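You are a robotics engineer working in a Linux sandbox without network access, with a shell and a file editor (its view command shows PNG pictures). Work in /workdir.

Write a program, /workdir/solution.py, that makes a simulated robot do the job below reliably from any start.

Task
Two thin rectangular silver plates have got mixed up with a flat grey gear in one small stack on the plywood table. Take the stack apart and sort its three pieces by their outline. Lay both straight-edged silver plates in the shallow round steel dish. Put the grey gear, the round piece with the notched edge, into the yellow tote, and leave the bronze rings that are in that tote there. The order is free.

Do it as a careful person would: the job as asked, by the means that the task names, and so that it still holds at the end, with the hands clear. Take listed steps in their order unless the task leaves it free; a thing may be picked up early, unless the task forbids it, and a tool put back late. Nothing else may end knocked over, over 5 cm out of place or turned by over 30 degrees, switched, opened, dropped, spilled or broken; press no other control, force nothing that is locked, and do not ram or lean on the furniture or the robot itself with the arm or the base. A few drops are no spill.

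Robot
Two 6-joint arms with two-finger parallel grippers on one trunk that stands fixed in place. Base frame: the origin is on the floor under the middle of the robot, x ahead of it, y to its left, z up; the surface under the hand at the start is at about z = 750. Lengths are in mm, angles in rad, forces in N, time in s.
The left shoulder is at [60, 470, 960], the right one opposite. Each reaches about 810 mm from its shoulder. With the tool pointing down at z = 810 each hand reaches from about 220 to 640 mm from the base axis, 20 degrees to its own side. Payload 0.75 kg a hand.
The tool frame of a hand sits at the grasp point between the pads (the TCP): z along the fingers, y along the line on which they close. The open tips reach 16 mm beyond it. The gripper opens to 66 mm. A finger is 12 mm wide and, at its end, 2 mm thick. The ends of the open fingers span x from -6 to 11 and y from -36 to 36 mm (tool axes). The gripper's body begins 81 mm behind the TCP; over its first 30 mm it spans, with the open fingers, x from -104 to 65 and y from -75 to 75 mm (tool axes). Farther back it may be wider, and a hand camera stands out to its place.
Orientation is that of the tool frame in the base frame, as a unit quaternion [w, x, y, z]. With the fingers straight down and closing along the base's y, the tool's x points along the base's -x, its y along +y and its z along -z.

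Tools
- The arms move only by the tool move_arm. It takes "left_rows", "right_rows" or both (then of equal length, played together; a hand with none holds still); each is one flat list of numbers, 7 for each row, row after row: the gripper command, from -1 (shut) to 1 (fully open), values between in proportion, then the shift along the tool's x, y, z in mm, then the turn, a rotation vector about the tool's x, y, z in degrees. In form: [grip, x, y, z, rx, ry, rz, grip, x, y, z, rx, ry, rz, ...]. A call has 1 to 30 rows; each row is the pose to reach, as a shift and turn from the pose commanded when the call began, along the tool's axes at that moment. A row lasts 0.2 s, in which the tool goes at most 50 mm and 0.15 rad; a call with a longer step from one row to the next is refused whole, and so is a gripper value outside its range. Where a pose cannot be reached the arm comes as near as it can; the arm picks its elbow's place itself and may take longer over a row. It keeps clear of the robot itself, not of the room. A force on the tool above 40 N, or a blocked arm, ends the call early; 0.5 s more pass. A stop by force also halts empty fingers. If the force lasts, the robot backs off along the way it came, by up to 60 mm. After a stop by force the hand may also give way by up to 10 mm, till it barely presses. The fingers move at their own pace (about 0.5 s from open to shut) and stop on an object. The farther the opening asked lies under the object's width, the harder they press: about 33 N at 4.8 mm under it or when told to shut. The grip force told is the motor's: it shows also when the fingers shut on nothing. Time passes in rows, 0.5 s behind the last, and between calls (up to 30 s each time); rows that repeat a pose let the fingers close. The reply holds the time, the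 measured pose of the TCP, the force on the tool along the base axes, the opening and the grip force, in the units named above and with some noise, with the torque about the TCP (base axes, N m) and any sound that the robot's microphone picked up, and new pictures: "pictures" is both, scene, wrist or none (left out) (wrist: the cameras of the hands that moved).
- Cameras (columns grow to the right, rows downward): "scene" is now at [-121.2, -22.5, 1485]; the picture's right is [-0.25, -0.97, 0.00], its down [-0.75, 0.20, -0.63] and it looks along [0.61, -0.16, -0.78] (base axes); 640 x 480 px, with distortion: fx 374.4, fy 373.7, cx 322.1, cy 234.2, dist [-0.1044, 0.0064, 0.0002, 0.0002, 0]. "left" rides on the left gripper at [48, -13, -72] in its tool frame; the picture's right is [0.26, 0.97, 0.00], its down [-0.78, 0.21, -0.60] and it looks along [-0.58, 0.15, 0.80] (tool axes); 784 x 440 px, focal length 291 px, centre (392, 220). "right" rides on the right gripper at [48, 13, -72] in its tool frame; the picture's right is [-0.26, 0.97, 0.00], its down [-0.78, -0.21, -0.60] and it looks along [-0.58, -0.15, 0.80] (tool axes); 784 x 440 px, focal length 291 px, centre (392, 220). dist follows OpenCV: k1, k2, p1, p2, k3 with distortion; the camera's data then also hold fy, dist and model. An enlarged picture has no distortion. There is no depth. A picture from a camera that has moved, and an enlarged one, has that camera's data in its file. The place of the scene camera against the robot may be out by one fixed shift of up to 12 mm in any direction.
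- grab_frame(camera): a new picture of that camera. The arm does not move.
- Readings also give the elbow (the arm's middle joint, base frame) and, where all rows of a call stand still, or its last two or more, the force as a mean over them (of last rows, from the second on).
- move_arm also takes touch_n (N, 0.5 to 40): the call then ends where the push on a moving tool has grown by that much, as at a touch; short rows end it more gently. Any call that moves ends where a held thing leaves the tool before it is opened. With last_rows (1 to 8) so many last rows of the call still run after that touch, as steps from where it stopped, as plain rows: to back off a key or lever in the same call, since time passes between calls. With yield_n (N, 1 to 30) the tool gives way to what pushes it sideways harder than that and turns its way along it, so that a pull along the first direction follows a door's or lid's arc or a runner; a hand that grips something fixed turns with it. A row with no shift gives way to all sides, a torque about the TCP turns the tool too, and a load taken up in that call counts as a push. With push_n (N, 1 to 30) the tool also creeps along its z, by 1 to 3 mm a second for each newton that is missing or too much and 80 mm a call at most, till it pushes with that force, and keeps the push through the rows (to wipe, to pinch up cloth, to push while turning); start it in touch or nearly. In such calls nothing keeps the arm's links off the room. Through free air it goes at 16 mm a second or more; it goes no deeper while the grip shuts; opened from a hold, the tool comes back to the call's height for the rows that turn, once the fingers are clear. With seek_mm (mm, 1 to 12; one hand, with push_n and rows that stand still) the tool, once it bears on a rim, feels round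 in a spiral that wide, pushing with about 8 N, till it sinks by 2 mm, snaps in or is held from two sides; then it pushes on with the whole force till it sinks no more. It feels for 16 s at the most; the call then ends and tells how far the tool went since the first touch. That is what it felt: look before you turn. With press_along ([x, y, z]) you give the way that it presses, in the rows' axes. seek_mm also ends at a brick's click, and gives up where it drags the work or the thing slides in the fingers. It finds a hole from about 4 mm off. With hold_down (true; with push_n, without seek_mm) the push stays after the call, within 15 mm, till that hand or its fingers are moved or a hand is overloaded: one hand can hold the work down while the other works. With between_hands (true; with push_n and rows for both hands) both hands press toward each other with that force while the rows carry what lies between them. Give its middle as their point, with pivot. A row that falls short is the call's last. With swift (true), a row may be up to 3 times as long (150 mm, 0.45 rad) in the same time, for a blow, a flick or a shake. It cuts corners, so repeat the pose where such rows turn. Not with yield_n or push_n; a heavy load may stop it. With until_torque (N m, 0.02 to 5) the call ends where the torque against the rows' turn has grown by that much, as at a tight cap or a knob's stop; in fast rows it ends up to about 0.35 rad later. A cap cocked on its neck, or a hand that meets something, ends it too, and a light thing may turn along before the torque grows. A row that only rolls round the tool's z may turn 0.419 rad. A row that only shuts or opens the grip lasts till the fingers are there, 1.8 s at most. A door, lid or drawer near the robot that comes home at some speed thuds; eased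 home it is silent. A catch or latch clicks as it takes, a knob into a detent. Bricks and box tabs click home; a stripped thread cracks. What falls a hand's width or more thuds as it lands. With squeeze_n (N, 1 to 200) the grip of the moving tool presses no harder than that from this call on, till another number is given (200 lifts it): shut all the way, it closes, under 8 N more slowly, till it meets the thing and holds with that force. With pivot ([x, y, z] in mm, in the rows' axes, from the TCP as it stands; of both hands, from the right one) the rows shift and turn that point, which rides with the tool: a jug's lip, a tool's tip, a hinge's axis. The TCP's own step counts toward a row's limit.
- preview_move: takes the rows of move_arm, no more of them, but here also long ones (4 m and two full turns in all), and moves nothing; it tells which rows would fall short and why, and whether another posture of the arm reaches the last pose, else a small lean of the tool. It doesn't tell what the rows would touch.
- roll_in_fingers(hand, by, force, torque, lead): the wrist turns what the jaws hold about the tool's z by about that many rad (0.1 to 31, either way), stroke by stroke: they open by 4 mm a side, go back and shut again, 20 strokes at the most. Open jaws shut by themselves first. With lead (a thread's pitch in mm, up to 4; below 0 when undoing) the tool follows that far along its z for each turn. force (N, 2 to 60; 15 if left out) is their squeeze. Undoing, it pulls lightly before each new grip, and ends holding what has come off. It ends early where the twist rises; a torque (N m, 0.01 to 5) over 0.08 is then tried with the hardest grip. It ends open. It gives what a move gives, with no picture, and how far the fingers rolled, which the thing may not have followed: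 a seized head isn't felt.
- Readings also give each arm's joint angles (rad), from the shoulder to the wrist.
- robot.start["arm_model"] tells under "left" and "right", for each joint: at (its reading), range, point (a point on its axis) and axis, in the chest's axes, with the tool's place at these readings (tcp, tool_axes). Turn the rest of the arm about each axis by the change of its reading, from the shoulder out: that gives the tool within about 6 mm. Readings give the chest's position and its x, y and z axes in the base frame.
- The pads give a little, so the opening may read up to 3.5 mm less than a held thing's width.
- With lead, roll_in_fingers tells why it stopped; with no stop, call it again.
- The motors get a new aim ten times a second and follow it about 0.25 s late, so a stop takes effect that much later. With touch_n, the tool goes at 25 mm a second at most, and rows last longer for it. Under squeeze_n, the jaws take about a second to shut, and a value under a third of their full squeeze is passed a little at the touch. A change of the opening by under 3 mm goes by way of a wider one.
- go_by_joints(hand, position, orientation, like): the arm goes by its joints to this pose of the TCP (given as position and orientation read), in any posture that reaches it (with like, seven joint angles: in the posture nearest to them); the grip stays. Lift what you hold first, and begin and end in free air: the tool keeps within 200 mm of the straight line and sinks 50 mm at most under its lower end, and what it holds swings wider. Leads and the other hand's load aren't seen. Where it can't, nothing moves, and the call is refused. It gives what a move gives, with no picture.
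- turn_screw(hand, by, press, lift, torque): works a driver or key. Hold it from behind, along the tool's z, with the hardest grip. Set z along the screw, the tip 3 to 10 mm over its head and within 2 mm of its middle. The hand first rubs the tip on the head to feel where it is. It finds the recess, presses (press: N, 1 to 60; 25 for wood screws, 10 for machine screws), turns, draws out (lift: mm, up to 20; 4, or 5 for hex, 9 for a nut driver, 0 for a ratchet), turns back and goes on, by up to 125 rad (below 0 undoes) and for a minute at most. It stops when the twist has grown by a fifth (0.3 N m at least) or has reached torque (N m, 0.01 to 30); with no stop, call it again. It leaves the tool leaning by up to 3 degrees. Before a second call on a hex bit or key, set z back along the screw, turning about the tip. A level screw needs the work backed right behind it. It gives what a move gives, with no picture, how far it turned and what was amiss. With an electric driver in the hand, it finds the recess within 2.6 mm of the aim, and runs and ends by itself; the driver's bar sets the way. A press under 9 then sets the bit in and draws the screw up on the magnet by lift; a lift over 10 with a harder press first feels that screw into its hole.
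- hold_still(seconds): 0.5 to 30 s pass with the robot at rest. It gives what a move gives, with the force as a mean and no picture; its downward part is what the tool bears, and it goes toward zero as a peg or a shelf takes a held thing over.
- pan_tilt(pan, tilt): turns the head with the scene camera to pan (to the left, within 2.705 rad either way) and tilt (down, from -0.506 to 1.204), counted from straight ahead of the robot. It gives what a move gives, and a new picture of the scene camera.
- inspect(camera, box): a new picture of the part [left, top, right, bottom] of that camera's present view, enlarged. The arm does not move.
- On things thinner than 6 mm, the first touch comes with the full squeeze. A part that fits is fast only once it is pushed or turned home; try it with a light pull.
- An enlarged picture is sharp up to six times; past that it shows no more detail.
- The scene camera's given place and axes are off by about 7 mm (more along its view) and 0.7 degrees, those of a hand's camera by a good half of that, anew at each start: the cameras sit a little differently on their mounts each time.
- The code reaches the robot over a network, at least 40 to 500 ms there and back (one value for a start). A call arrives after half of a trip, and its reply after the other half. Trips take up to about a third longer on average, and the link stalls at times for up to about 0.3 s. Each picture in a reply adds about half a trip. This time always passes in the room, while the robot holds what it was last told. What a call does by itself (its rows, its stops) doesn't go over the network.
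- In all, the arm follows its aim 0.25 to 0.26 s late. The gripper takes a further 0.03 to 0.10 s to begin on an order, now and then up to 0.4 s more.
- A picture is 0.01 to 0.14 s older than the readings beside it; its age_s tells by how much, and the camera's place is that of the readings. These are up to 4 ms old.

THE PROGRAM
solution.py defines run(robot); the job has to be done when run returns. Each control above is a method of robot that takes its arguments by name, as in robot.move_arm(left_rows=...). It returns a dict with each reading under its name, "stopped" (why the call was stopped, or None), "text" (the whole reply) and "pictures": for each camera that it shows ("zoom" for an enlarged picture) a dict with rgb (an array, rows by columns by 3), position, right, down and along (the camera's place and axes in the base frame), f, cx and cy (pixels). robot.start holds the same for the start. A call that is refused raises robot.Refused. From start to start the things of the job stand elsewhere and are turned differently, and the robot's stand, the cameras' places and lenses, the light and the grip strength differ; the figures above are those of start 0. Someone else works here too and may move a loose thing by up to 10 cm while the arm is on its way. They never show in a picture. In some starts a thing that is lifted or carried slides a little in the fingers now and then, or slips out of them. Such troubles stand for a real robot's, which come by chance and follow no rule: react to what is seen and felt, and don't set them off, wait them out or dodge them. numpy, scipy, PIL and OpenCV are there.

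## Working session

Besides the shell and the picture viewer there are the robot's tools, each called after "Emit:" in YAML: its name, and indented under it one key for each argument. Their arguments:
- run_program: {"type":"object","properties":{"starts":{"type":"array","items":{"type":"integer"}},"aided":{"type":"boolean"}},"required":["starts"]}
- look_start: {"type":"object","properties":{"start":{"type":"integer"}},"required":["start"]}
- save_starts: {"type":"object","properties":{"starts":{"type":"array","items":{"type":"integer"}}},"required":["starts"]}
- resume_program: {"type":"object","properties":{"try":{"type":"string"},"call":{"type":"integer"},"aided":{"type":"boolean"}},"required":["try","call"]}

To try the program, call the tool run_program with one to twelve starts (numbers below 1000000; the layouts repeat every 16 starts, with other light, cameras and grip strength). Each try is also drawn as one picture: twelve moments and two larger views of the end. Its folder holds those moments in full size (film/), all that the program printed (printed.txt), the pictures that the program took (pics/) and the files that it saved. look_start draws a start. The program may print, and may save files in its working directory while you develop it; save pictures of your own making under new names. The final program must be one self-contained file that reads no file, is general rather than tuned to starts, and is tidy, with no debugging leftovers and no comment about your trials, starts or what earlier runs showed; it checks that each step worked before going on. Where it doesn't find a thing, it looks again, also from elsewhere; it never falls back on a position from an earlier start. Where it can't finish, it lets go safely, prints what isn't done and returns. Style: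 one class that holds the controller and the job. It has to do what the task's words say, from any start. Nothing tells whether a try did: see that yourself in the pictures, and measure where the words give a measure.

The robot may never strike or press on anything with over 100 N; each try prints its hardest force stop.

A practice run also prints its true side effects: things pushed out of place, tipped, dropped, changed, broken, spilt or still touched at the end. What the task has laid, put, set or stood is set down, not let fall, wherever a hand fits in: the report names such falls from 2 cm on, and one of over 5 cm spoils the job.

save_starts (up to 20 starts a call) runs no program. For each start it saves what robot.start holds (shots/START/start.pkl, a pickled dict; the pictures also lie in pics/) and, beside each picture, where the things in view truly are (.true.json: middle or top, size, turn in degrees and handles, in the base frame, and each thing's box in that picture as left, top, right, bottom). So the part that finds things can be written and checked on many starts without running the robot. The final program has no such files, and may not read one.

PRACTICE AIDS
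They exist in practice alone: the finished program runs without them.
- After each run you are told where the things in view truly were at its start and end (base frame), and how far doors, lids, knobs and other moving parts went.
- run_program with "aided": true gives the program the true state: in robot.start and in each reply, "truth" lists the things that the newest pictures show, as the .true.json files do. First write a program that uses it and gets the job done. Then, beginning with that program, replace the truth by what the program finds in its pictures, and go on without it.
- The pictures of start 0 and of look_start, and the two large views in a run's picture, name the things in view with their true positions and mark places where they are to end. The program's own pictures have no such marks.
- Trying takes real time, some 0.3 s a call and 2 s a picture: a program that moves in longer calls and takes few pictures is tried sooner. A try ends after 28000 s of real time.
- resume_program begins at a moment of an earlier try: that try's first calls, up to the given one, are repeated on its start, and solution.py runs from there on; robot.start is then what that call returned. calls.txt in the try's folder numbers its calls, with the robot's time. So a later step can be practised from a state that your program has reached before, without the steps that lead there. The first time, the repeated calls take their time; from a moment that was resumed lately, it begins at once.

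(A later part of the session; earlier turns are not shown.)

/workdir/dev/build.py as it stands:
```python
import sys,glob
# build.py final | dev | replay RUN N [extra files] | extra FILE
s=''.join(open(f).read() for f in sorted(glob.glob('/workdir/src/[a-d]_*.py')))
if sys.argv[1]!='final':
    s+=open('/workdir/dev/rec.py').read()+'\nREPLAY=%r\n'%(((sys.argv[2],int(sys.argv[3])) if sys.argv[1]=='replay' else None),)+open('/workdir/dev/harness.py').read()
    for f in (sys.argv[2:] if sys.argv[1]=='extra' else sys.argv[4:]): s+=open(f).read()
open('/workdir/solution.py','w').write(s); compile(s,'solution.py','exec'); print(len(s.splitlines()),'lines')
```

```bash
cd /workdir; cat > /tmp/mont.py <<'E'
import sys,cv2,numpy as np
# mont.py out cols h files...
out,cols,h=sys.argv[1],int(sys.argv[2]),int(sys.argv[3]); ims=[]
for f in sys.argv[4:]:
    i=cv2.imread(f); s=min(h/i.shape[0],h*1.4/i.shape[1]); i=cv2.resize(i,None,fx=s,fy=s,interpolation=cv2.INTER_AREA)
    c=np.zeros((h,int(h*1.4)+1,3),np.uint8); c[:i.shape[0],:i.shape[1]]=i
    cv2.putText(c,f.split('start')[-1].replace('/pics',''),(3,14),0,0.5,(0,255,0),1); ims.append(c)
while len(ims)%cols: ims.append(ims[0]*0)
cv2.imwrite(out,np.vstack([np.hstack(ims[k:k+cols]) for k in range(0,len(ims),cols)]))
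E
a=runs/035_start172/pics; b=runs/035_start179/pics; c=runs/035_start181/pics
python3 /tmp/mont.py m0.png 4 320 $a/073_right.png $a/076_right.png $a/087_zoom.png $a/093_zoom.png $b/139_right.png $b/142_right.png $b/150_zoom.png $b/155_zoom.png $c/082_right.png $c/085_right.png $c/094_zoom.png $c/100_zoom.png
```

```text
(no output)
```

View /workdir/m0.png

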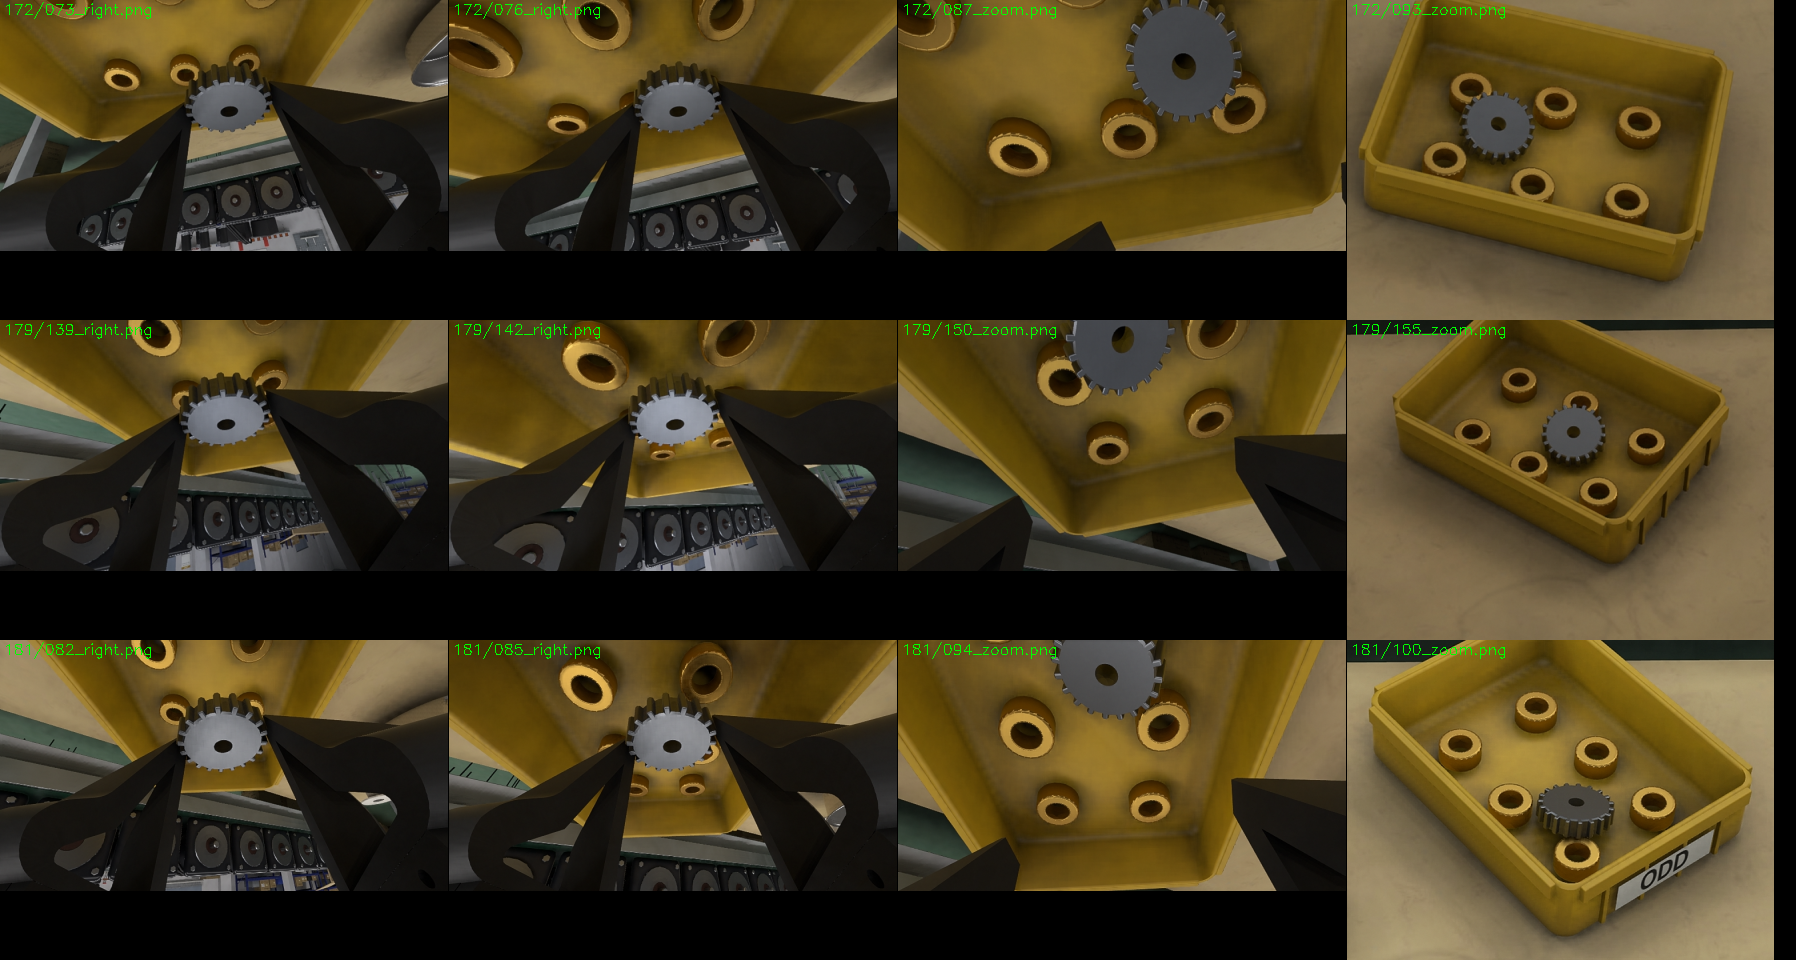

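```bash
cd /workdir; python3 dev/build.py dev; cat src/b_geom.py
```

```text
1455 lines


# ---- geometry

def turn(vector):
    return cv2.Rodrigues(np.asarray(vector, float))[0]


def turns(vectors):
    return Rotation.from_rotvec(vectors).as_matrix()


def turn_of(matrix):
    return Rotation.from_matrix(matrix).as_rotvec()


def spin(angle):
    return turn([0.0, 0.0, angle])


def wrap(angle):
    return (angle + np.pi) % (2 * np.pi) - np.pi


def unit(v):
    return v / np.linalg.norm(v, axis=-1, keepdims=True)


def apart(a, b):
    """The distance between points as seen from above."""
    return np.linalg.norm((np.asarray(a) - b)[..., :2], axis=-1)


def circle(count):
    angles = np.arange(count) * 2 * np.pi / count
    return np.stack([np.cos(angles), np.sin(angles), np.zeros(count)], -1)


def level_grid(middle, half, step):
    s = np.arange(-round(half / step), round(half / step) + 1) * step
    return np.asarray(middle, float) + np.stack(np.broadcast_arrays(s[:, None], s, 0.0), -1)


def thing(kind, top, yaw=0.0, up=UP, score=1.0):
    """Something on the table; top is the middle of its upper face or rim, up that face's normal."""
    return SimpleNamespace(kind=kind, top=np.array(top, float), yaw=yaw, up=up, score=score)


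def floor_of(container):
    return container.top[2] - SHAPES[container.kind][3] + HOLLOWS[container.kind][2]


def axes_of(item):
    across = np.cross(UP, item.up)
    return turn(across / np.sinc(np.arcsin(min(np.linalg.norm(across), 1)) / np.pi)) @ spin(item.yaw)


def outside(item, points):
    """How far the points lie outside the thing's outline as seen from above; negative within."""
    *half, radius, _ = SHAPES[item.kind]
    d = np.abs((points - item.top) @ spin(item.yaw))[..., :2] - half
    return np.linalg.norm(np.maximum(d, 0), axis=-1) + np.minimum(d.max(-1), 0) - radius


def near_deck(point):
    return point[0] < DECK_EDGE + 65


def holds(container, item):
    return outside(container, item.top) < -8 and item.top[2] < container.top[2] - 2


def clearance(items, points):
    """The least gap between the things and each set of points; a set belongs on its lowest point's side of a wall."""
    least, lowest = np.full(points.shape[:-2], 30.0), points[..., 2].argmin(-1)[..., None]
    for item in items:
        side, above = outside(item, points), points[..., 2] - item.top[2]
        if item.kind in HOLLOWS:
            wall, slope, _ = HOLLOWS[item.kind]
            side = np.where(np.take_along_axis(side, lowest, -1) > 0, side, slope * np.minimum(above, 0) - side - wall)
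        least = np.minimum(least, np.maximum(side, above).min(-1))
    return least


def gripper_points(openings):
    """Corners of the fingers and of the gripper's body in tool axes, from the point between the tips."""
    points = [(x, y, -97) for x in (-104, -20, 65) for y in (-75, 0, 75)]
    for opening, side, h in itertools.product(openings, (-1, 1), (0, 6, 12, 20, 28, 36, 45, 55, 67, 80)):
        thick = 1.6 + 0.36 * h if h < 45 else 40
        points += [(x, side * (opening / 2 + y), -h) for x in (-5 - 0.19 * h, 0, 5 + 0.22 * h) for y in (0, thick)]
    return np.array(points, float)


def body_points(kind):
    """Points on the underside of a piece in its own axes, from the middle of its upper face."""
    *half, radius, height = SHAPES[kind]
    ways = circle(24)
    rim = np.clip(ways * 50, [-half[0], -half[1], 0], [*half, 0]) + ways * radius
    return np.vstack([rim, rim[::3] / 2]) - UP * height


def hull_of(piece):
    """Points on the upper face and on the underside of a piece."""
    below = body_points(piece.kind)
    return piece.top + np.vstack([below * [1, 1, 0], below]) @ axes_of(piece).T


def lies_on(upper, lower):
    face = np.split(hull_of(upper), 2)[0]
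    over = face[outside(lower, face) < -1]
    return len(over) > 0 and np.mean((over - lower.top) @ lower.up) > 2


# ---- the arms

def forward(arm, q):
    """The pose of the TCP and its Jacobian at these joint angles."""
    rotation, shift, axes, points = np.eye(3), np.zeros(3), [], []
    for axis, point, angle in zip(arm.axis, arm.point, q - arm.at):
        axes.append(rotation @ axis)
        points.append(rotation @ point + shift)
        joint = turn(axis * angle)
        rotation, shift = rotation @ joint, shift + rotation @ (point - joint @ point)
    tcp = rotation @ arm.tcp + shift
    return tcp, rotation @ arm.tool, np.hstack([np.cross(axes, tcp - np.array(points)), axes]).T


def inverse(arm, position, axes, q):
    q = np.array(q, float)
    for _ in range(40):
        p, a, jacobian = forward(arm, q)
        error = np.r_[position - p, turn_of(axes @ a.T)]
        if np.abs(error * [1, 1, 1, 500, 500, 500]).max() < 0.03:
            return q
        step = np.linalg.lstsq(jacobian, error, rcond=None)[0]
        q += step / max(1, np.abs(step).max() / 0.3)
    raise RuntimeError("a pose is out of reach")


def heading(arm, points):
    d = points - arm.shoulder
    return np.arctan2(d[..., 1], d[..., 0])


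def yaw_of(arm, tips, axes):
    """The hand's turn about the vertical, counted so that the wrist need not roll past its stop."""
    ahead = heading(arm, tips)
    return ahead + wrap(np.arctan2(-axes[..., 0, 1], axes[..., 1, 1]) - ahead)


def pitched(angles):
    """Hand axes with the fingers swung forward, away from the camera, about the line on which they close."""
    return turns(np.multiply.outer(angles, [0, -1, 0])) @ DOWN


def leaning(arm, points, angles):
    """Turns about the points that bring the wrist toward the shoulder."""
    return turns(np.cross(unit((points - arm.shoulder) * [1, 1, 0]), UP) * np.asarray(angles)[..., None])


def lean_needed(arm, points):
    return np.arcsin(np.clip((apart(points, arm.shoulder) - 560) / HAND_LENGTH, 0, 1))


def strain(arm, tips, axes):
    """The cost of hand poses; it grows toward full stretch and toward the end of the wrist's roll."""
    stretch = np.linalg.norm(tips + 70 * UP - HAND_LENGTH * axes[..., 2] - arm.shoulder, axis=-1)
    roll = np.abs(yaw_of(arm, tips, axes) - heading(arm, tips))
    return ((np.maximum(stretch - 555, 0) / 15) ** 2 + (roll / 1.6) ** 2
            + 2 * IMPOSSIBLE * ((stretch > 590) | (stretch < 220) | (roll > 2.7)))


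def within_reach(arm, tip, axes):
    """The nearest point at the same height that the fingertips reach at ease."""
    wrist = tip - HAND_LENGTH * axes[:, 2] - arm.shoulder
    return tip - unit(wrist * [1, 1, 0]) * max(apart(wrist, 0) - np.sqrt(583 ** 2 - wrist[2] ** 2), 0)


def crowding(items, points, weight):
    """The cost of coming near things with each set of points; walls may not be touched at all."""
    walls = clearance([item for item in items if item.kind in WALLS], points)
    small = clearance([item for item in items if item.kind not in WALLS], points)
    return 4 * np.exp(-np.maximum(walls, -9) / 3.5) + IMPOSSIBLE * (walls < -4) + weight / (1 + np.exp(small / 1.5))


def screening(containers, eyes, point):
    """The cost of looking at a point from each of these places closely past a container's rim."""
    cost = np.zeros(len(eyes))
    for container in (container for container in containers if container.top[2] > point[2]):
        crossing = point + (eyes - point) * (container.top[2] - point[2]) / (eyes[:, 2:] - point[2])
        cost += 0.4 * np.clip(24 - np.sign(outside(container, point)) * outside(container, crossing), 0, 30)
    return cost


def mirroring(piece, eyes):
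    """The cost of looking at a piece from each of these places; the gear is unclear where it mirrors the deck."""
    return np.clip(0.8 * (eyes[:, 0] - piece.top[0]), 0, 40) * (piece.kind == "gear" and near_deck(piece.top))


def unlike(tips, axes, tip, own_axes):
    """How much hand poses differ from one pose; a shift along the fingers does not count."""
    aside = np.linalg.norm(np.cross(tips - tip, axes[..., 2]), axis=-1)
    return 4 * np.linalg.norm(axes - own_axes, axis=(-2, -1)) + aside / 20


def combinations(*choices):
    return [grid.ravel() for grid in np.meshgrid(*choices, indexing="ij")]
```

Emit:
run_program:
  starts: [172,179,181,182]

```text
start 172: the program ran to its end; ended at 213 s after 106 calls; force stops 0; side effects: none; picture: runs/036_start172/film.png
truly, at the start (base frame, mm): lot plate middle [340.0, 50.0, 769.0], turned 0.0 degrees; steel parts dish middle [516.0, 142.0, 771.0], turned 82.0 degrees; spur gear middle [340.0, 50.0, 761.0], turned 0.0 degrees; odd parts tote middle [452.0, -123.0, 775.0], turned -17.0 degrees; lot plate middle [340.0, 50.0, 752.0], turned 0.0 degrees; bronze bush middle [407.0, -170.0, 760.0], turned 3.0 degrees; bronze bush middle [419.0, -113.0, 760.0], turned -40.0 degrees; bronze bush middle [439.0, -59.0, 760.0], turned 7.0 degrees; bronze bush middle [470.0, -186.0, 760.0], turned -30.0 degrees; bronze bush middle [486.0, -133.0, 760.0], turned -23.0 degrees; bronze bush middle [497.0, -79.0, 760.0], turned -32.0 degrees; coil bobbin middle [600.0, 280.0, 768.0], turned 0.0 degrees
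truly, at the end (base frame, mm): lot plate middle [521.0, 164.0, 766.0], turned -18.0 degrees; steel parts dish middle [516.0, 142.0, 771.0], turned 82.0 degrees; spur gear middle [459.0, -99.0, 760.0], turned -41.0 degrees; odd parts tote middle [452.0, -123.0, 775.0], turned -17.0 degrees; lot plate middle [510.0, 120.0, 766.0], turned -15.0 degrees; bronze bush middle [407.0, -170.0, 760.0], turned 3.0 degrees; bronze bush middle [470.0, -186.0, 760.0], turned -30.0 degrees
Done: all three pieces are sorted.

start 179: the program ran to its end; ended at 299 s after 168 calls; force stops 0; side effects: none; picture: runs/036_start179/film.png
truly, at the start (base frame, mm): lot plate middle [290.0, 50.0, 769.0], turned 0.0 degrees; steel parts dish middle [353.0, 234.0, 771.0], turned -40.0 degrees; spur gear middle [290.0, 50.0, 761.0], turned 0.0 degrees; odd parts tote middle [560.0, -20.0, 775.0], turned 144.0 degrees; lot plate middle [290.0, 50.0, 752.0], turned 0.0 degrees; bronze bush middle [503.0, -47.0, 760.0], turned 129.0 degrees; bronze bush middle [531.0, 1.0, 760.0], turned 139.0 degrees; bronze bush middle [551.0, -84.0, 760.0], turned 168.0 degrees; bronze bush middle [563.0, 45.0, 760.0], turned 131.0 degrees; bronze bush middle [588.0, -40.0, 760.0], turned 121.0 degrees; bronze bush middle [618.0, 10.0, 760.0], turned 164.0 degrees; coil bobbin middle [550.0, 280.0, 768.0], turned 0.0 degrees
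truly, at the end (base frame, mm): lot plate middle [351.0, 207.0, 766.0], turned -11.0 degrees; steel parts dish middle [353.0, 234.0, 771.0], turned -40.0 degrees; spur gear middle [551.0, -37.0, 760.0], turned 146.0 degrees; odd parts tote middle [560.0, -20.0, 775.0], turned 144.0 degrees; lot plate middle [359.0, 254.0, 766.0], turned -13.0 degrees; coil bobbin middle [550.0, 280.0, 768.0], turned 0.0 degrees
Done: all three pieces are sorted.

start 181: the program ran to its end; ended at 225 s after 137 calls; force stops 0; side effects: none; picture: runs/036_start181/film.png
truly, at the start (base frame, mm): lot plate middle [290.0, 50.0, 769.0], turned 0.0 degrees; steel parts dish middle [460.0, 137.0, 771.0], turned -105.0 degrees; spur gear middle [290.0, 50.0, 761.0], turned 0.0 degrees; odd parts tote middle [566.0, -89.0, 775.0], turned -54.0 degrees; lot plate middle [290.0, 50.0, 752.0], turned 0.0 degrees; bronze bush middle [502.0, -100.0, 760.0], turned -34.0 degrees; bronze bush middle [545.0, -61.0, 760.0], turned -77.0 degrees; bronze bush middle [542.0, -150.0, 760.0], turned -67.0 degrees; bronze bush middle [587.0, -118.0, 760.0], turned -60.0 degrees; bronze bush middle [594.0, -31.0, 760.0], turned -30.0 degrees; bronze bush middle [628.0, -81.0, 760.0], turned -69.0 degrees; coil bobbin middle [550.0, 280.0, 768.0], turned 0.0 degrees
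truly, at the end (base frame, mm): lot plate middle [466.0, 160.0, 766.0], turned -16.0 degrees; steel parts dish middle [460.0, 137.0, 771.0], turned -105.0 degrees; spur gear middle [542.0, -104.0, 760.0], turned 43.0 degrees; odd parts tote middle [566.0, -89.0, 775.0], turned -54.0 degrees; lot plate middle [458.0, 115.0, 766.0], turned -16.0 degrees; coil bobbin middle [550.0, 280.0, 768.0], turned 0.0 degrees
Done: all three pieces are sorted.

start 182: the program ran to its end; ended at 173 s after 106 calls; force stops 0; side effects: none; picture: runs/036_start182/film.png
truly, at the start (base frame, mm): lot plate middle [340.0, -50.0, 769.0], turned 0.0 degrees; steel parts dish middle [440.0, 95.0, 771.0], turned 123.0 degrees; spur gear middle [340.0, -50.0, 761.0], turned 0.0 degrees; odd parts tote middle [442.0, -244.0, 775.0], turned -163.0 degrees; lot plate middle [340.0, -50.0, 752.0], turned 0.0 degrees; bronze bush middle [392.0, -202.0, 760.0], turned -176.0 degrees; coil bobbin middle [600.0, 180.0, 768.0], turned 0.0 degrees; bronze bush middle [408.0, -254.0, 760.0], turned -169.0 degrees; bronze bush middle [453.0, -180.0, 760.0], turned -143.0 degrees; bronze bush middle [429.0, -305.0, 760.0], turned -178.0 degrees; bronze bush middle [475.0, -234.0, 760.0], turned 174.0 degrees; bronze bush middle [488.0, -290.0, 760.0], turned -139.0 degrees
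truly, at the end (base frame, mm): lot plate middle [435.0, 74.0, 766.0], turned -16.0 degrees; steel parts dish middle [440.0, 95.0, 771.0], turned 123.0 degrees; spur gear middle [451.0, -266.0, 760.0], turned 18.0 degrees; odd parts tote middle [442.0, -244.0, 775.0], turned -163.0 degrees; lot plate middle [448.0, 115.0, 766.0], turned -20.0 degrees; bronze bush middle [429.0, -305.0, 760.0], turned -178.0 degrees; bronze bush middle [408.0, -254.0, 760.0], turned -169.0 degrees; bronze bush middle [392.0, -202.0, 760.0], turned -176.0 degrees; bronze bush middle [488.0, -290.0, 760.0], turned -139.0 degrees; bronze bush middle [475.0, -234.0, 760.0], turned 174.0 degrees; bronze bush middle [453.0, -180.0, 760.0], turned -143.0 degrees
Done: all three pieces are sorted.
```

```bash
cd /workdir; for s in 172 179 181 182; do echo == $s; awk '/measure_load/{m=1} {print}' runs/036_start$s/trace.txt | grep -a -A40 'plan_placing \[<tote' | grep -a 'plan_placing \[<tote\|look_into \[<tote\|measure_load\|feel_down\| move \|hand_pieces' | sed 's/  */ /g' | cut -c1-210 | head -24; done
```

```text
== 172
 104.7 #54 plan_placing [<tote [ 453.6 -123.2 800. ] y-17 t0 s1.22>] -> <plan c4.8 [457.9 -97.8 759.1] y-17 t19 room=3.86> 
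 110.0 #55 move [[336. 45.7 821.1], A, 6] -> None err [-2.4 -2.5 -4.6] F [3.5, 6.1, -9.6] o 44.1
 114.1 #56 move [[457.9 -97.8 821.1], A, 18] -> None err [0.3 2.6 0.4] F [13.3, 17.1, -5.5] o 44.1
 114.1 #57 measure_load [] -> None [-7.3 -0. -8. ] 15
 114.1 #58 look_into [<tote [ 453.6 -123.2 800. ] y-17 t0 s1.22>] -> 4.6 <tote [ 451.8 -119. 800. ] y-18 t0 s1.22>[] rings 6
 114.1 #58 plan_placing [<tote [ 451.8 -119. 800. ] y-18 t0 s1.22>] -> <plan c2.0 [453.7 -92.8 758.7] y-18 t19 room=3.77> 
 121.0 #59 move [[453.7 -92.8 780.7], A, 6] -> None err [ 0.5 0.1 -0.1] F [-1.6, -2.6, 4.1] o 44.1
 121.0 #60 look_into [<tote [ 451.8 -119. 800. ] y-18 t0 s1.22>] -> 3.4 <tote [ 452.3 -122.4 800. ] y-18 t0 s1.22>[] rings 6
 121.0 #60 plan_placing [<tote [ 452.3 -122.4 800. ] y-18 t0 s1.22>] -> <plan c2.0 [454.3 -96.1 758.7] y-18 t19 room=3.65> 
 126.1 #61 move [[454.3 -96.1 761.7], A, 5] -> None err [ 1.1 -1.5 2.2] F [-2.7, -1.7, 3.8] o 44.1
 130.1 #64 feel_down [743.7] -> True tip [455.6 -98. 758.1] F [-2.8, -2.8, 7.1]
 134.7 #66 move [[451.7 -97.8 769.6], A, 4] -> None err [1.4 1.2 3.9] F [10.5, 10.9, -7.8] o 51.8
 138.3 #67 move [[453.1 -96.6 850. ], A, 10.0] -> None err [-0.7 0.7 4.6] F [0.4, 0.2, -8.7] o 51.8
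 140.0 #69 hand_pieces [[ 459.6 -100.3 767.9], 20, [<gear [ 459.6 -100.3 767.9] y-18 t0 s1.00>]] -> [<gear [457.6 -95.6 766.8] y0 t3 s1.00>] 
 145.3 #70 move [[ 250. -423. 1035.], A, 35] -> None err [-1.8 -1.6 6.8] F [2.6, 2.1, -7.7] o 65.8
 157.4 #77 move [[307.6 39. 840. ], A, 30] -> None err [ 1.3 1.4 -1.3] F [-7.9, 16.5, 0.8] o 66.0
 157.4 #78 hand_pieces [[332.6 38.9 764. ], 45, [<plate [332.6 38.9 764. ] y-0 t0 s1.00>]] -> [<plate [338.6 38.2 754.8] y-1 t0 s1.00>] 
 161.6 #79 move [[313.6 38.7 791.4], A, 8] -> None err [ 0.1 1.5 -0.9] F [0.5, -3.3, 6.5] o 52.3
 161.6 #80 hand_pieces [[338.6 38.3 754.9], 20, [<plate [338.6 38.3 754.9] y-1 t0 s1.00>]] -> [<plate [338.5 37.2 754.4] y-1 t0 s1.00>] 
 164.4 #81 move [[313.6 37.7 768. ], A, 8] -> None err [-0.6 -1.8 -0.3] F [-7.4, 14.2, 4.7] o 52.3
 164.4 #82 hand_pieces [[338.6 37.2 754.5], 20, [<plate [338.6 37.2 754.5] y-1 t0 s1.00>]] -> [<plate [338.4 37.1 754.5] y-1 t0 s1.00>] 
 167.5 #83 move [[313.4 37.7 748. ], A, 5] -> None err [-0.4 -1.1 3. ] F [2.5, -5.6, 9.4] o 52.0
 174.4 #86 move [[313.8 38.8 780.8], A, 5] -> None err [-1.1 1.4 -2. ] F [0.6, -0.7, -10.4] o 34.9
 174.4 #87 measure_load [] -> None [-26. -0.6 -3.7] -1
== 179
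 89.7 #54 plan_placing [<tote [555. -15. 800.] y-35 t0 s1.24>] -> <plan c10.3 [567.8 5.5 756.5] y-35 t30 room=3.12> 
 93.8 #55 move [[285.7 55. 818.5], A, 6] -> None err [ 0. 0.4 -1.2] F [-1.5, 0.4, -9.7] o 47.3
 102.2 #57 move [[567.6 5.6 818.5], A, 18] -> None err [ 0. -0.2 0.4] F [3.6, -3.2, 2.9] o 47.3
 102.2 #58 measure_load [] -> None [-3.2 -0.3 -9.5] 28
 102.2 #59 look_into [<tote [555. -15. 800.] y-35 t0 s1.24>] -> 12.8 <tote [562. -25.6 800. ] y-35 t0 s1.24>[] rings 6
 102.2 #59 plan_placing [<tote [562. -25.6 800. ] y-35 t0 s1.24>] -> <plan c7.9 [576.2 -6. 758.7] y-35 t34 room=2.47> 
 102.2 #59 plan_placing [<tote [562. -25.6 800. ] y-35 t0 s1.24>] -> <plan c7.9 [576.2 -6. 758.7] y-35 t34 room=2.47> 
 107.4 #60 move [[574.8 -4.7 820.7], A, 18] -> None err [-1.8 1.7 -1.4] F [1.4, 0.8, 4.5] o 47.3
 107.4 #61 measure_load [] -> None [ -3. -0.5 -10. ] 29
 107.4 #62 look_into [<tote [562. -25.6 800. ] y-35 t0 s1.24>] -> 16.2 <tote [575.2 -35. 800. ] y-24 t0 s1.24>[] rings 7
 107.4 #62 plan_placing [<tote [575.2 -35. 800. ] y-24 t0 s1.24>] -> <plan c18.4 [581.2 -6.2 758.5] y-24 t35 room=-2.11> 
 107.4 #62 plan_placing [<tote [575.2 -35. 800. ] y-24 t0 s1.24>] -> <plan c18.4 [581.2 -6.2 758.5] y-24 t35 room=-2.11> 
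 113.0 #63 move [[577.4 -2.3 820.5], A, 18] -> None err [0.3 1.3 1.1] F [-20.2, 22.4, 0.8] o 47.3
 113.0 #64 measure_load [] -> None [ -3.2 -0.4 -10.5] 29
 113.0 #65 look_into [<tote [575.2 -35. 800. ] y-24 t0 s1.24>] -> 14.6 <tote [562.7 -27.4 800. ] y-36 t0 s1.24>[] rings 7
 113.0 #65 plan_placing [<tote [562.7 -27.4 800. ] y-36 t0 s1.24>] -> <plan c11.3 [577.7 -5.2 758.1] y-36 t35 room=-1.47> 
 113.0 #65 plan_placing [<tote [562.7 -27.4 800. ] y-36 t0 s1.24>] -> <plan c11.3 [577.7 -5.2 758.1] y-36 t35 room=-1.47> 
 118.9 #66 move [[577.7 -5.2 820.1], A, 18] -> None err [-3.1 -0.2 -9. ] F [7.5, -7.7, -8.1] o 47.3
 118.9 #67 measure_load [] -> None [ -3.1 -0.6 -10.1] 29
 118.9 #68 look_into [<tote [562.7 -27.4 800. ] y-36 t0 s1.24>] -> 3.9 <tote [560.1 -30.3 800. ] y-22 t0 s1.24>[] rings 6
 118.9 #68 plan_placing [<tote [560.1 -30.3 800. ] y-22 t0 s1.24>] -> <plan c10.8 [569. -13.9 758.3] y-37 t35 room=-0.55> 
 118.9 #68 plan_placing [<tote [560.1 -30.3 800. ] y-22 t0 s1.24>] -> <plan c10.8 [569. -13.9 758.3] y-37 t35 room=-0.55> 
 123.8 #69 move [[574.6 -5.5 820.3], A, 6] -> None err [-0.8 1.3 -4.8] F [1.1, -2.9, -8.5] o 47.3
 125.2 #70 move [[569. -13.9 820.3], A, 18] -> None err [1.5 0.2 2.5] F [17.4, -17.4, -6.4] o 47.3
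== 181
 91.1 #57 plan_placing [<tote [ 585.7 -106. 800. ] y-53 t0 s1.21>] -> <plan c5.7 [ 560.6 -124.6 755.9] y37 t16 room=3.27> 
 95.5 #58 move [[298.7 31.8 818.7], A, 6] -> None err [-1. -1.7 -6.5] F [-1.2, -2.6, -10.7] o 47.1
 100.5 #59 move [[ 560.6 -124.6 818.7], A, 18] -> None err [-0.9 -0.2 0. ] F [-25.1, -17.5, -0.8] o 47.1
 100.5 #60 measure_load [] -> None [ -2.9 0.5 -10. ] 15
 100.5 #61 look_into [<tote [ 585.7 -106. 800. ] y-53 t0 s1.21>] -> 26.8 <tote [559.8 -99. 800. ] y-53 t0 s1.21>[] rings 6
 100.5 #61 plan_placing [<tote [559.8 -99. 800. ] y-53 t0 s1.21>] -> <plan c3.1 [ 536. -117.5 755.6] y37 t15 room=3.42> 
 100.5 #61 plan_placing [<tote [559.8 -99. 800. ] y-53 t0 s1.21>] -> <plan c3.1 [ 536. -117.5 755.6] y37 t15 room=3.42> 
 106.3 #62 move [[ 536. -117.5 817.8], A, 18] -> None err [-1.7 -0.5 -2.5] F [26.9, 18.8, -6.2] o 47.1
 106.3 #63 measure_load [] -> None [ -2.9 0.4 -10.3] 15
 106.3 #64 look_into [<tote [559.8 -99. 800. ] y-53 t0 s1.21>] -> 1.0 <tote [560.8 -98.6 800. ] y-54 t0 s1.21>[] rings 6
 106.3 #64 plan_placing [<tote [560.8 -98.6 800. ] y-54 t0 s1.21>] -> <plan c4.0 [ 534.9 -110.3 757.8] y51 t21 room=2.60> 
 106.3 #64 plan_placing [<tote [560.8 -98.6 800. ] y-54 t0 s1.21>] -> <plan c4.0 [ 534.9 -110.3 757.8] y51 t21 room=2.60> 
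 111.5 #65 move [[ 534.3 -117.9 819.8], A, 6] -> None err [-1.3 -0.2 -0.8] F [-2.6, -2.3, -10.0] o 47.1
 113.8 #66 move [[ 534.9 -110.3 819.8], A, 18] -> None err [ 0. -0.8 0.9] F [23.2, 17.1, -6.0] o 47.1
 113.8 #67 measure_load [] -> None [-3. 0.7 -9.9] 15
 113.8 #68 look_into [<tote [560.8 -98.6 800. ] y-54 t0 s1.21>] -> 1.0 <tote [560.3 -97.8 800. ] y-54 t0 s1.21>[] rings 6
 113.8 #68 plan_placing [<tote [560.3 -97.8 800. ] y-54 t0 s1.21>] -> <plan c2.6 [ 534.5 -109.8 758.2] y51 t21 room=2.46> 
 119.2 #69 move [[ 534.5 -109.8 780.2], A, 6] -> None err [0.2 1. 2.1] F [4.5, 2.8, 4.8] o 47.1
 119.2 #70 look_into [<tote [560.3 -97.8 800. ] y-54 t0 s1.21>] -> 11.6 <tote [ 569.8 -104.5 800. ] y-61 t0 s1.21>[] rings 6
 119.2 #70 plan_placing [<tote [ 569.8 -104.5 800. ] y-61 t0 s1.21>] -> <plan c4.2 [ 543.9 -113.6 758.2] y44 t21 room=2.01> 
 123.5 #71 move [[ 543.9 -113.6 761.2], A, 5] -> None err [-0.4 -0.6 -0.6] F [-14.3, -11.0, 4.1] o 47.1
 128.7 #76 feel_down [743.2] -> True tip [ 546.1 -112.9 753.7] F [-10.5, -5.6, 6.4]
 132.6 #78 move [[ 543.3 -115.9 764.5], A, 4] -> None err [1.4 0.9 2.1] F [20.8, 14.4, -7.9] o 55.3
 135.6 #79 move [[ 544.7 -115. 850. ], A, 10.0] -> None err [ 0.6 -0.3 2. ] F [1.7, 0.7, -8.6] o 55.3
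== 182
 85.2 #54 plan_placing [<tote [ 446.6 -240. 800. ] y17 t0 s1.18>] -> <plan c4.6 [ 453.3 -260.3 754.5] y17 t0 room=3.66> 
 89.6 #55 move [[339.9 -47.1 816.7], A, 6] -> None err [-0.2 0.2 -1. ] F [1.4, 1.5, -9.3] o 47.4
 94.0 #56 move [[ 453.3 -260.3 816.7], A, 18] -> None err [ 0.1 -0.6 0.9] F [10.3, 6.2, -7.2] o 47.4
 94.0 #57 measure_load [] -> None [ 1.2 -0.9 -12.3] -1
 94.0 #58 look_into [<tote [ 446.6 -240. 800. ] y17 t0 s1.18>] -> 4.6 <tote [ 444.4 -243.9 800. ] y18 t0 s1.18>[] rings 6
 94.0 #58 plan_placing [<tote [ 444.4 -243.9 800. ] y18 t0 s1.18>] -> <plan c1.5 [ 451. -263.8 754.1] y18 t1 room=3.70> 
 99.5 #59 move [[ 451. -263.8 776.1], A, 6] -> None err [-0.1 -0.1 1. ] F [-0.9, -0.5, 2.7] o 47.4
 99.5 #60 look_into [<tote [ 444.4 -243.9 800. ] y18 t0 s1.18>] -> 0.0 <tote [ 444.4 -243.9 800. ] y18 t0 s1.18>[] rings 6
 99.5 #60 plan_placing [<tote [ 444.4 -243.9 800. ] y18 t0 s1.18>] -> <plan c1.3 [ 451. -263.8 754.1] y18 t1 room=3.70> 
 103.6 #61 move [[ 451. -263.8 757.1], A, 5] -> None err [0.5 0.5 0.7] F [1.0, -0.7, 4.7] o 47.4
 105.6 #63 feel_down [739.1] -> True tip [ 452.5 -263. 755.7] F [-2.3, -1.2, 8.7]
 109.9 #65 move [[ 452.6 -263. 767.9], A, 4] -> None err [1.7 1.5 2.6] F [0.0, -1.1, -8.7] o 55.2
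 112.7 #66 move [[ 454.3 -261.5 850. ], A, 10.0] -> None err [1. 0.4 2.9] F [0.4, -0.5, -8.8] o 55.2
 114.1 #68 hand_pieces [[ 451.7 -264.1 768. ], 20, [<gear [ 451.7 -264.1 768. ] y18 t0 s1.00>]] -> [<gear [ 451.3 -264.3 769.4] y0 t3 s1.00>] 
 118.3 #69 move [[ 250. -423.1 1034.9], A, 35] -> None err [-1.4 -1.5 5.8] F [3.8, 2.4, -5.6] o 65.9
 127.5 #76 move [[286.5 -52.4 840. ], A, 30] -> None err [-0.3 0.2 -0.7] F [-6.4, 22.1, 0.1] o 66.0
 127.5 #77 hand_pieces [[334.1 -51.9 764. ], 45, [<plate [334.1 -51.9 764. ] y1 t0 s1.00>]] -> [<plate [336.5 -51.6 759. ] y3 t0 s1.00>] 
 130.5 #78 move [[300.9 -53.6 795.6], A, 8] -> None err [ 0.6 0.5 -0.9] F [-7.0, 18.1, 3.2] o 51.9
 130.5 #79 hand_pieces [[336.9 -51.6 759.3], 20, [<plate [336.9 -51.6 759.3] y3 t0 s1.00>]] -> [<plate [337.1 -52.4 759. ] y3 t0 s1.00>] 
 132.6 #80 move [[306.9 -54.1 773. ], A, 8] -> None err [-0.2 0.1 -0.1] F [-7.7, 20.0, 3.6] o 51.9
 132.6 #81 hand_pieces [[337. -52.4 758.9], 20, [<plate [337. -52.4 758.9] y3 t0 s1.00>]] -> [<plate [337. -53. 759.] y3 t0 s1.00>] 
 135.0 #82 move [[312. -54.4 753.7], A, 5] -> None err [-0. -0.6 2.3] F [-7.7, 15.5, 7.5] o 52.3
 141.0 #85 move [[312.8 -55.8 786.2], A, 5] -> None err [-0.2 3.1 -7.5] F [4.8, -11.6, -7.9] o 35.0
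 141.0 #86 measure_load [] -> None [-25.4 -0.1 3.9] 15
```

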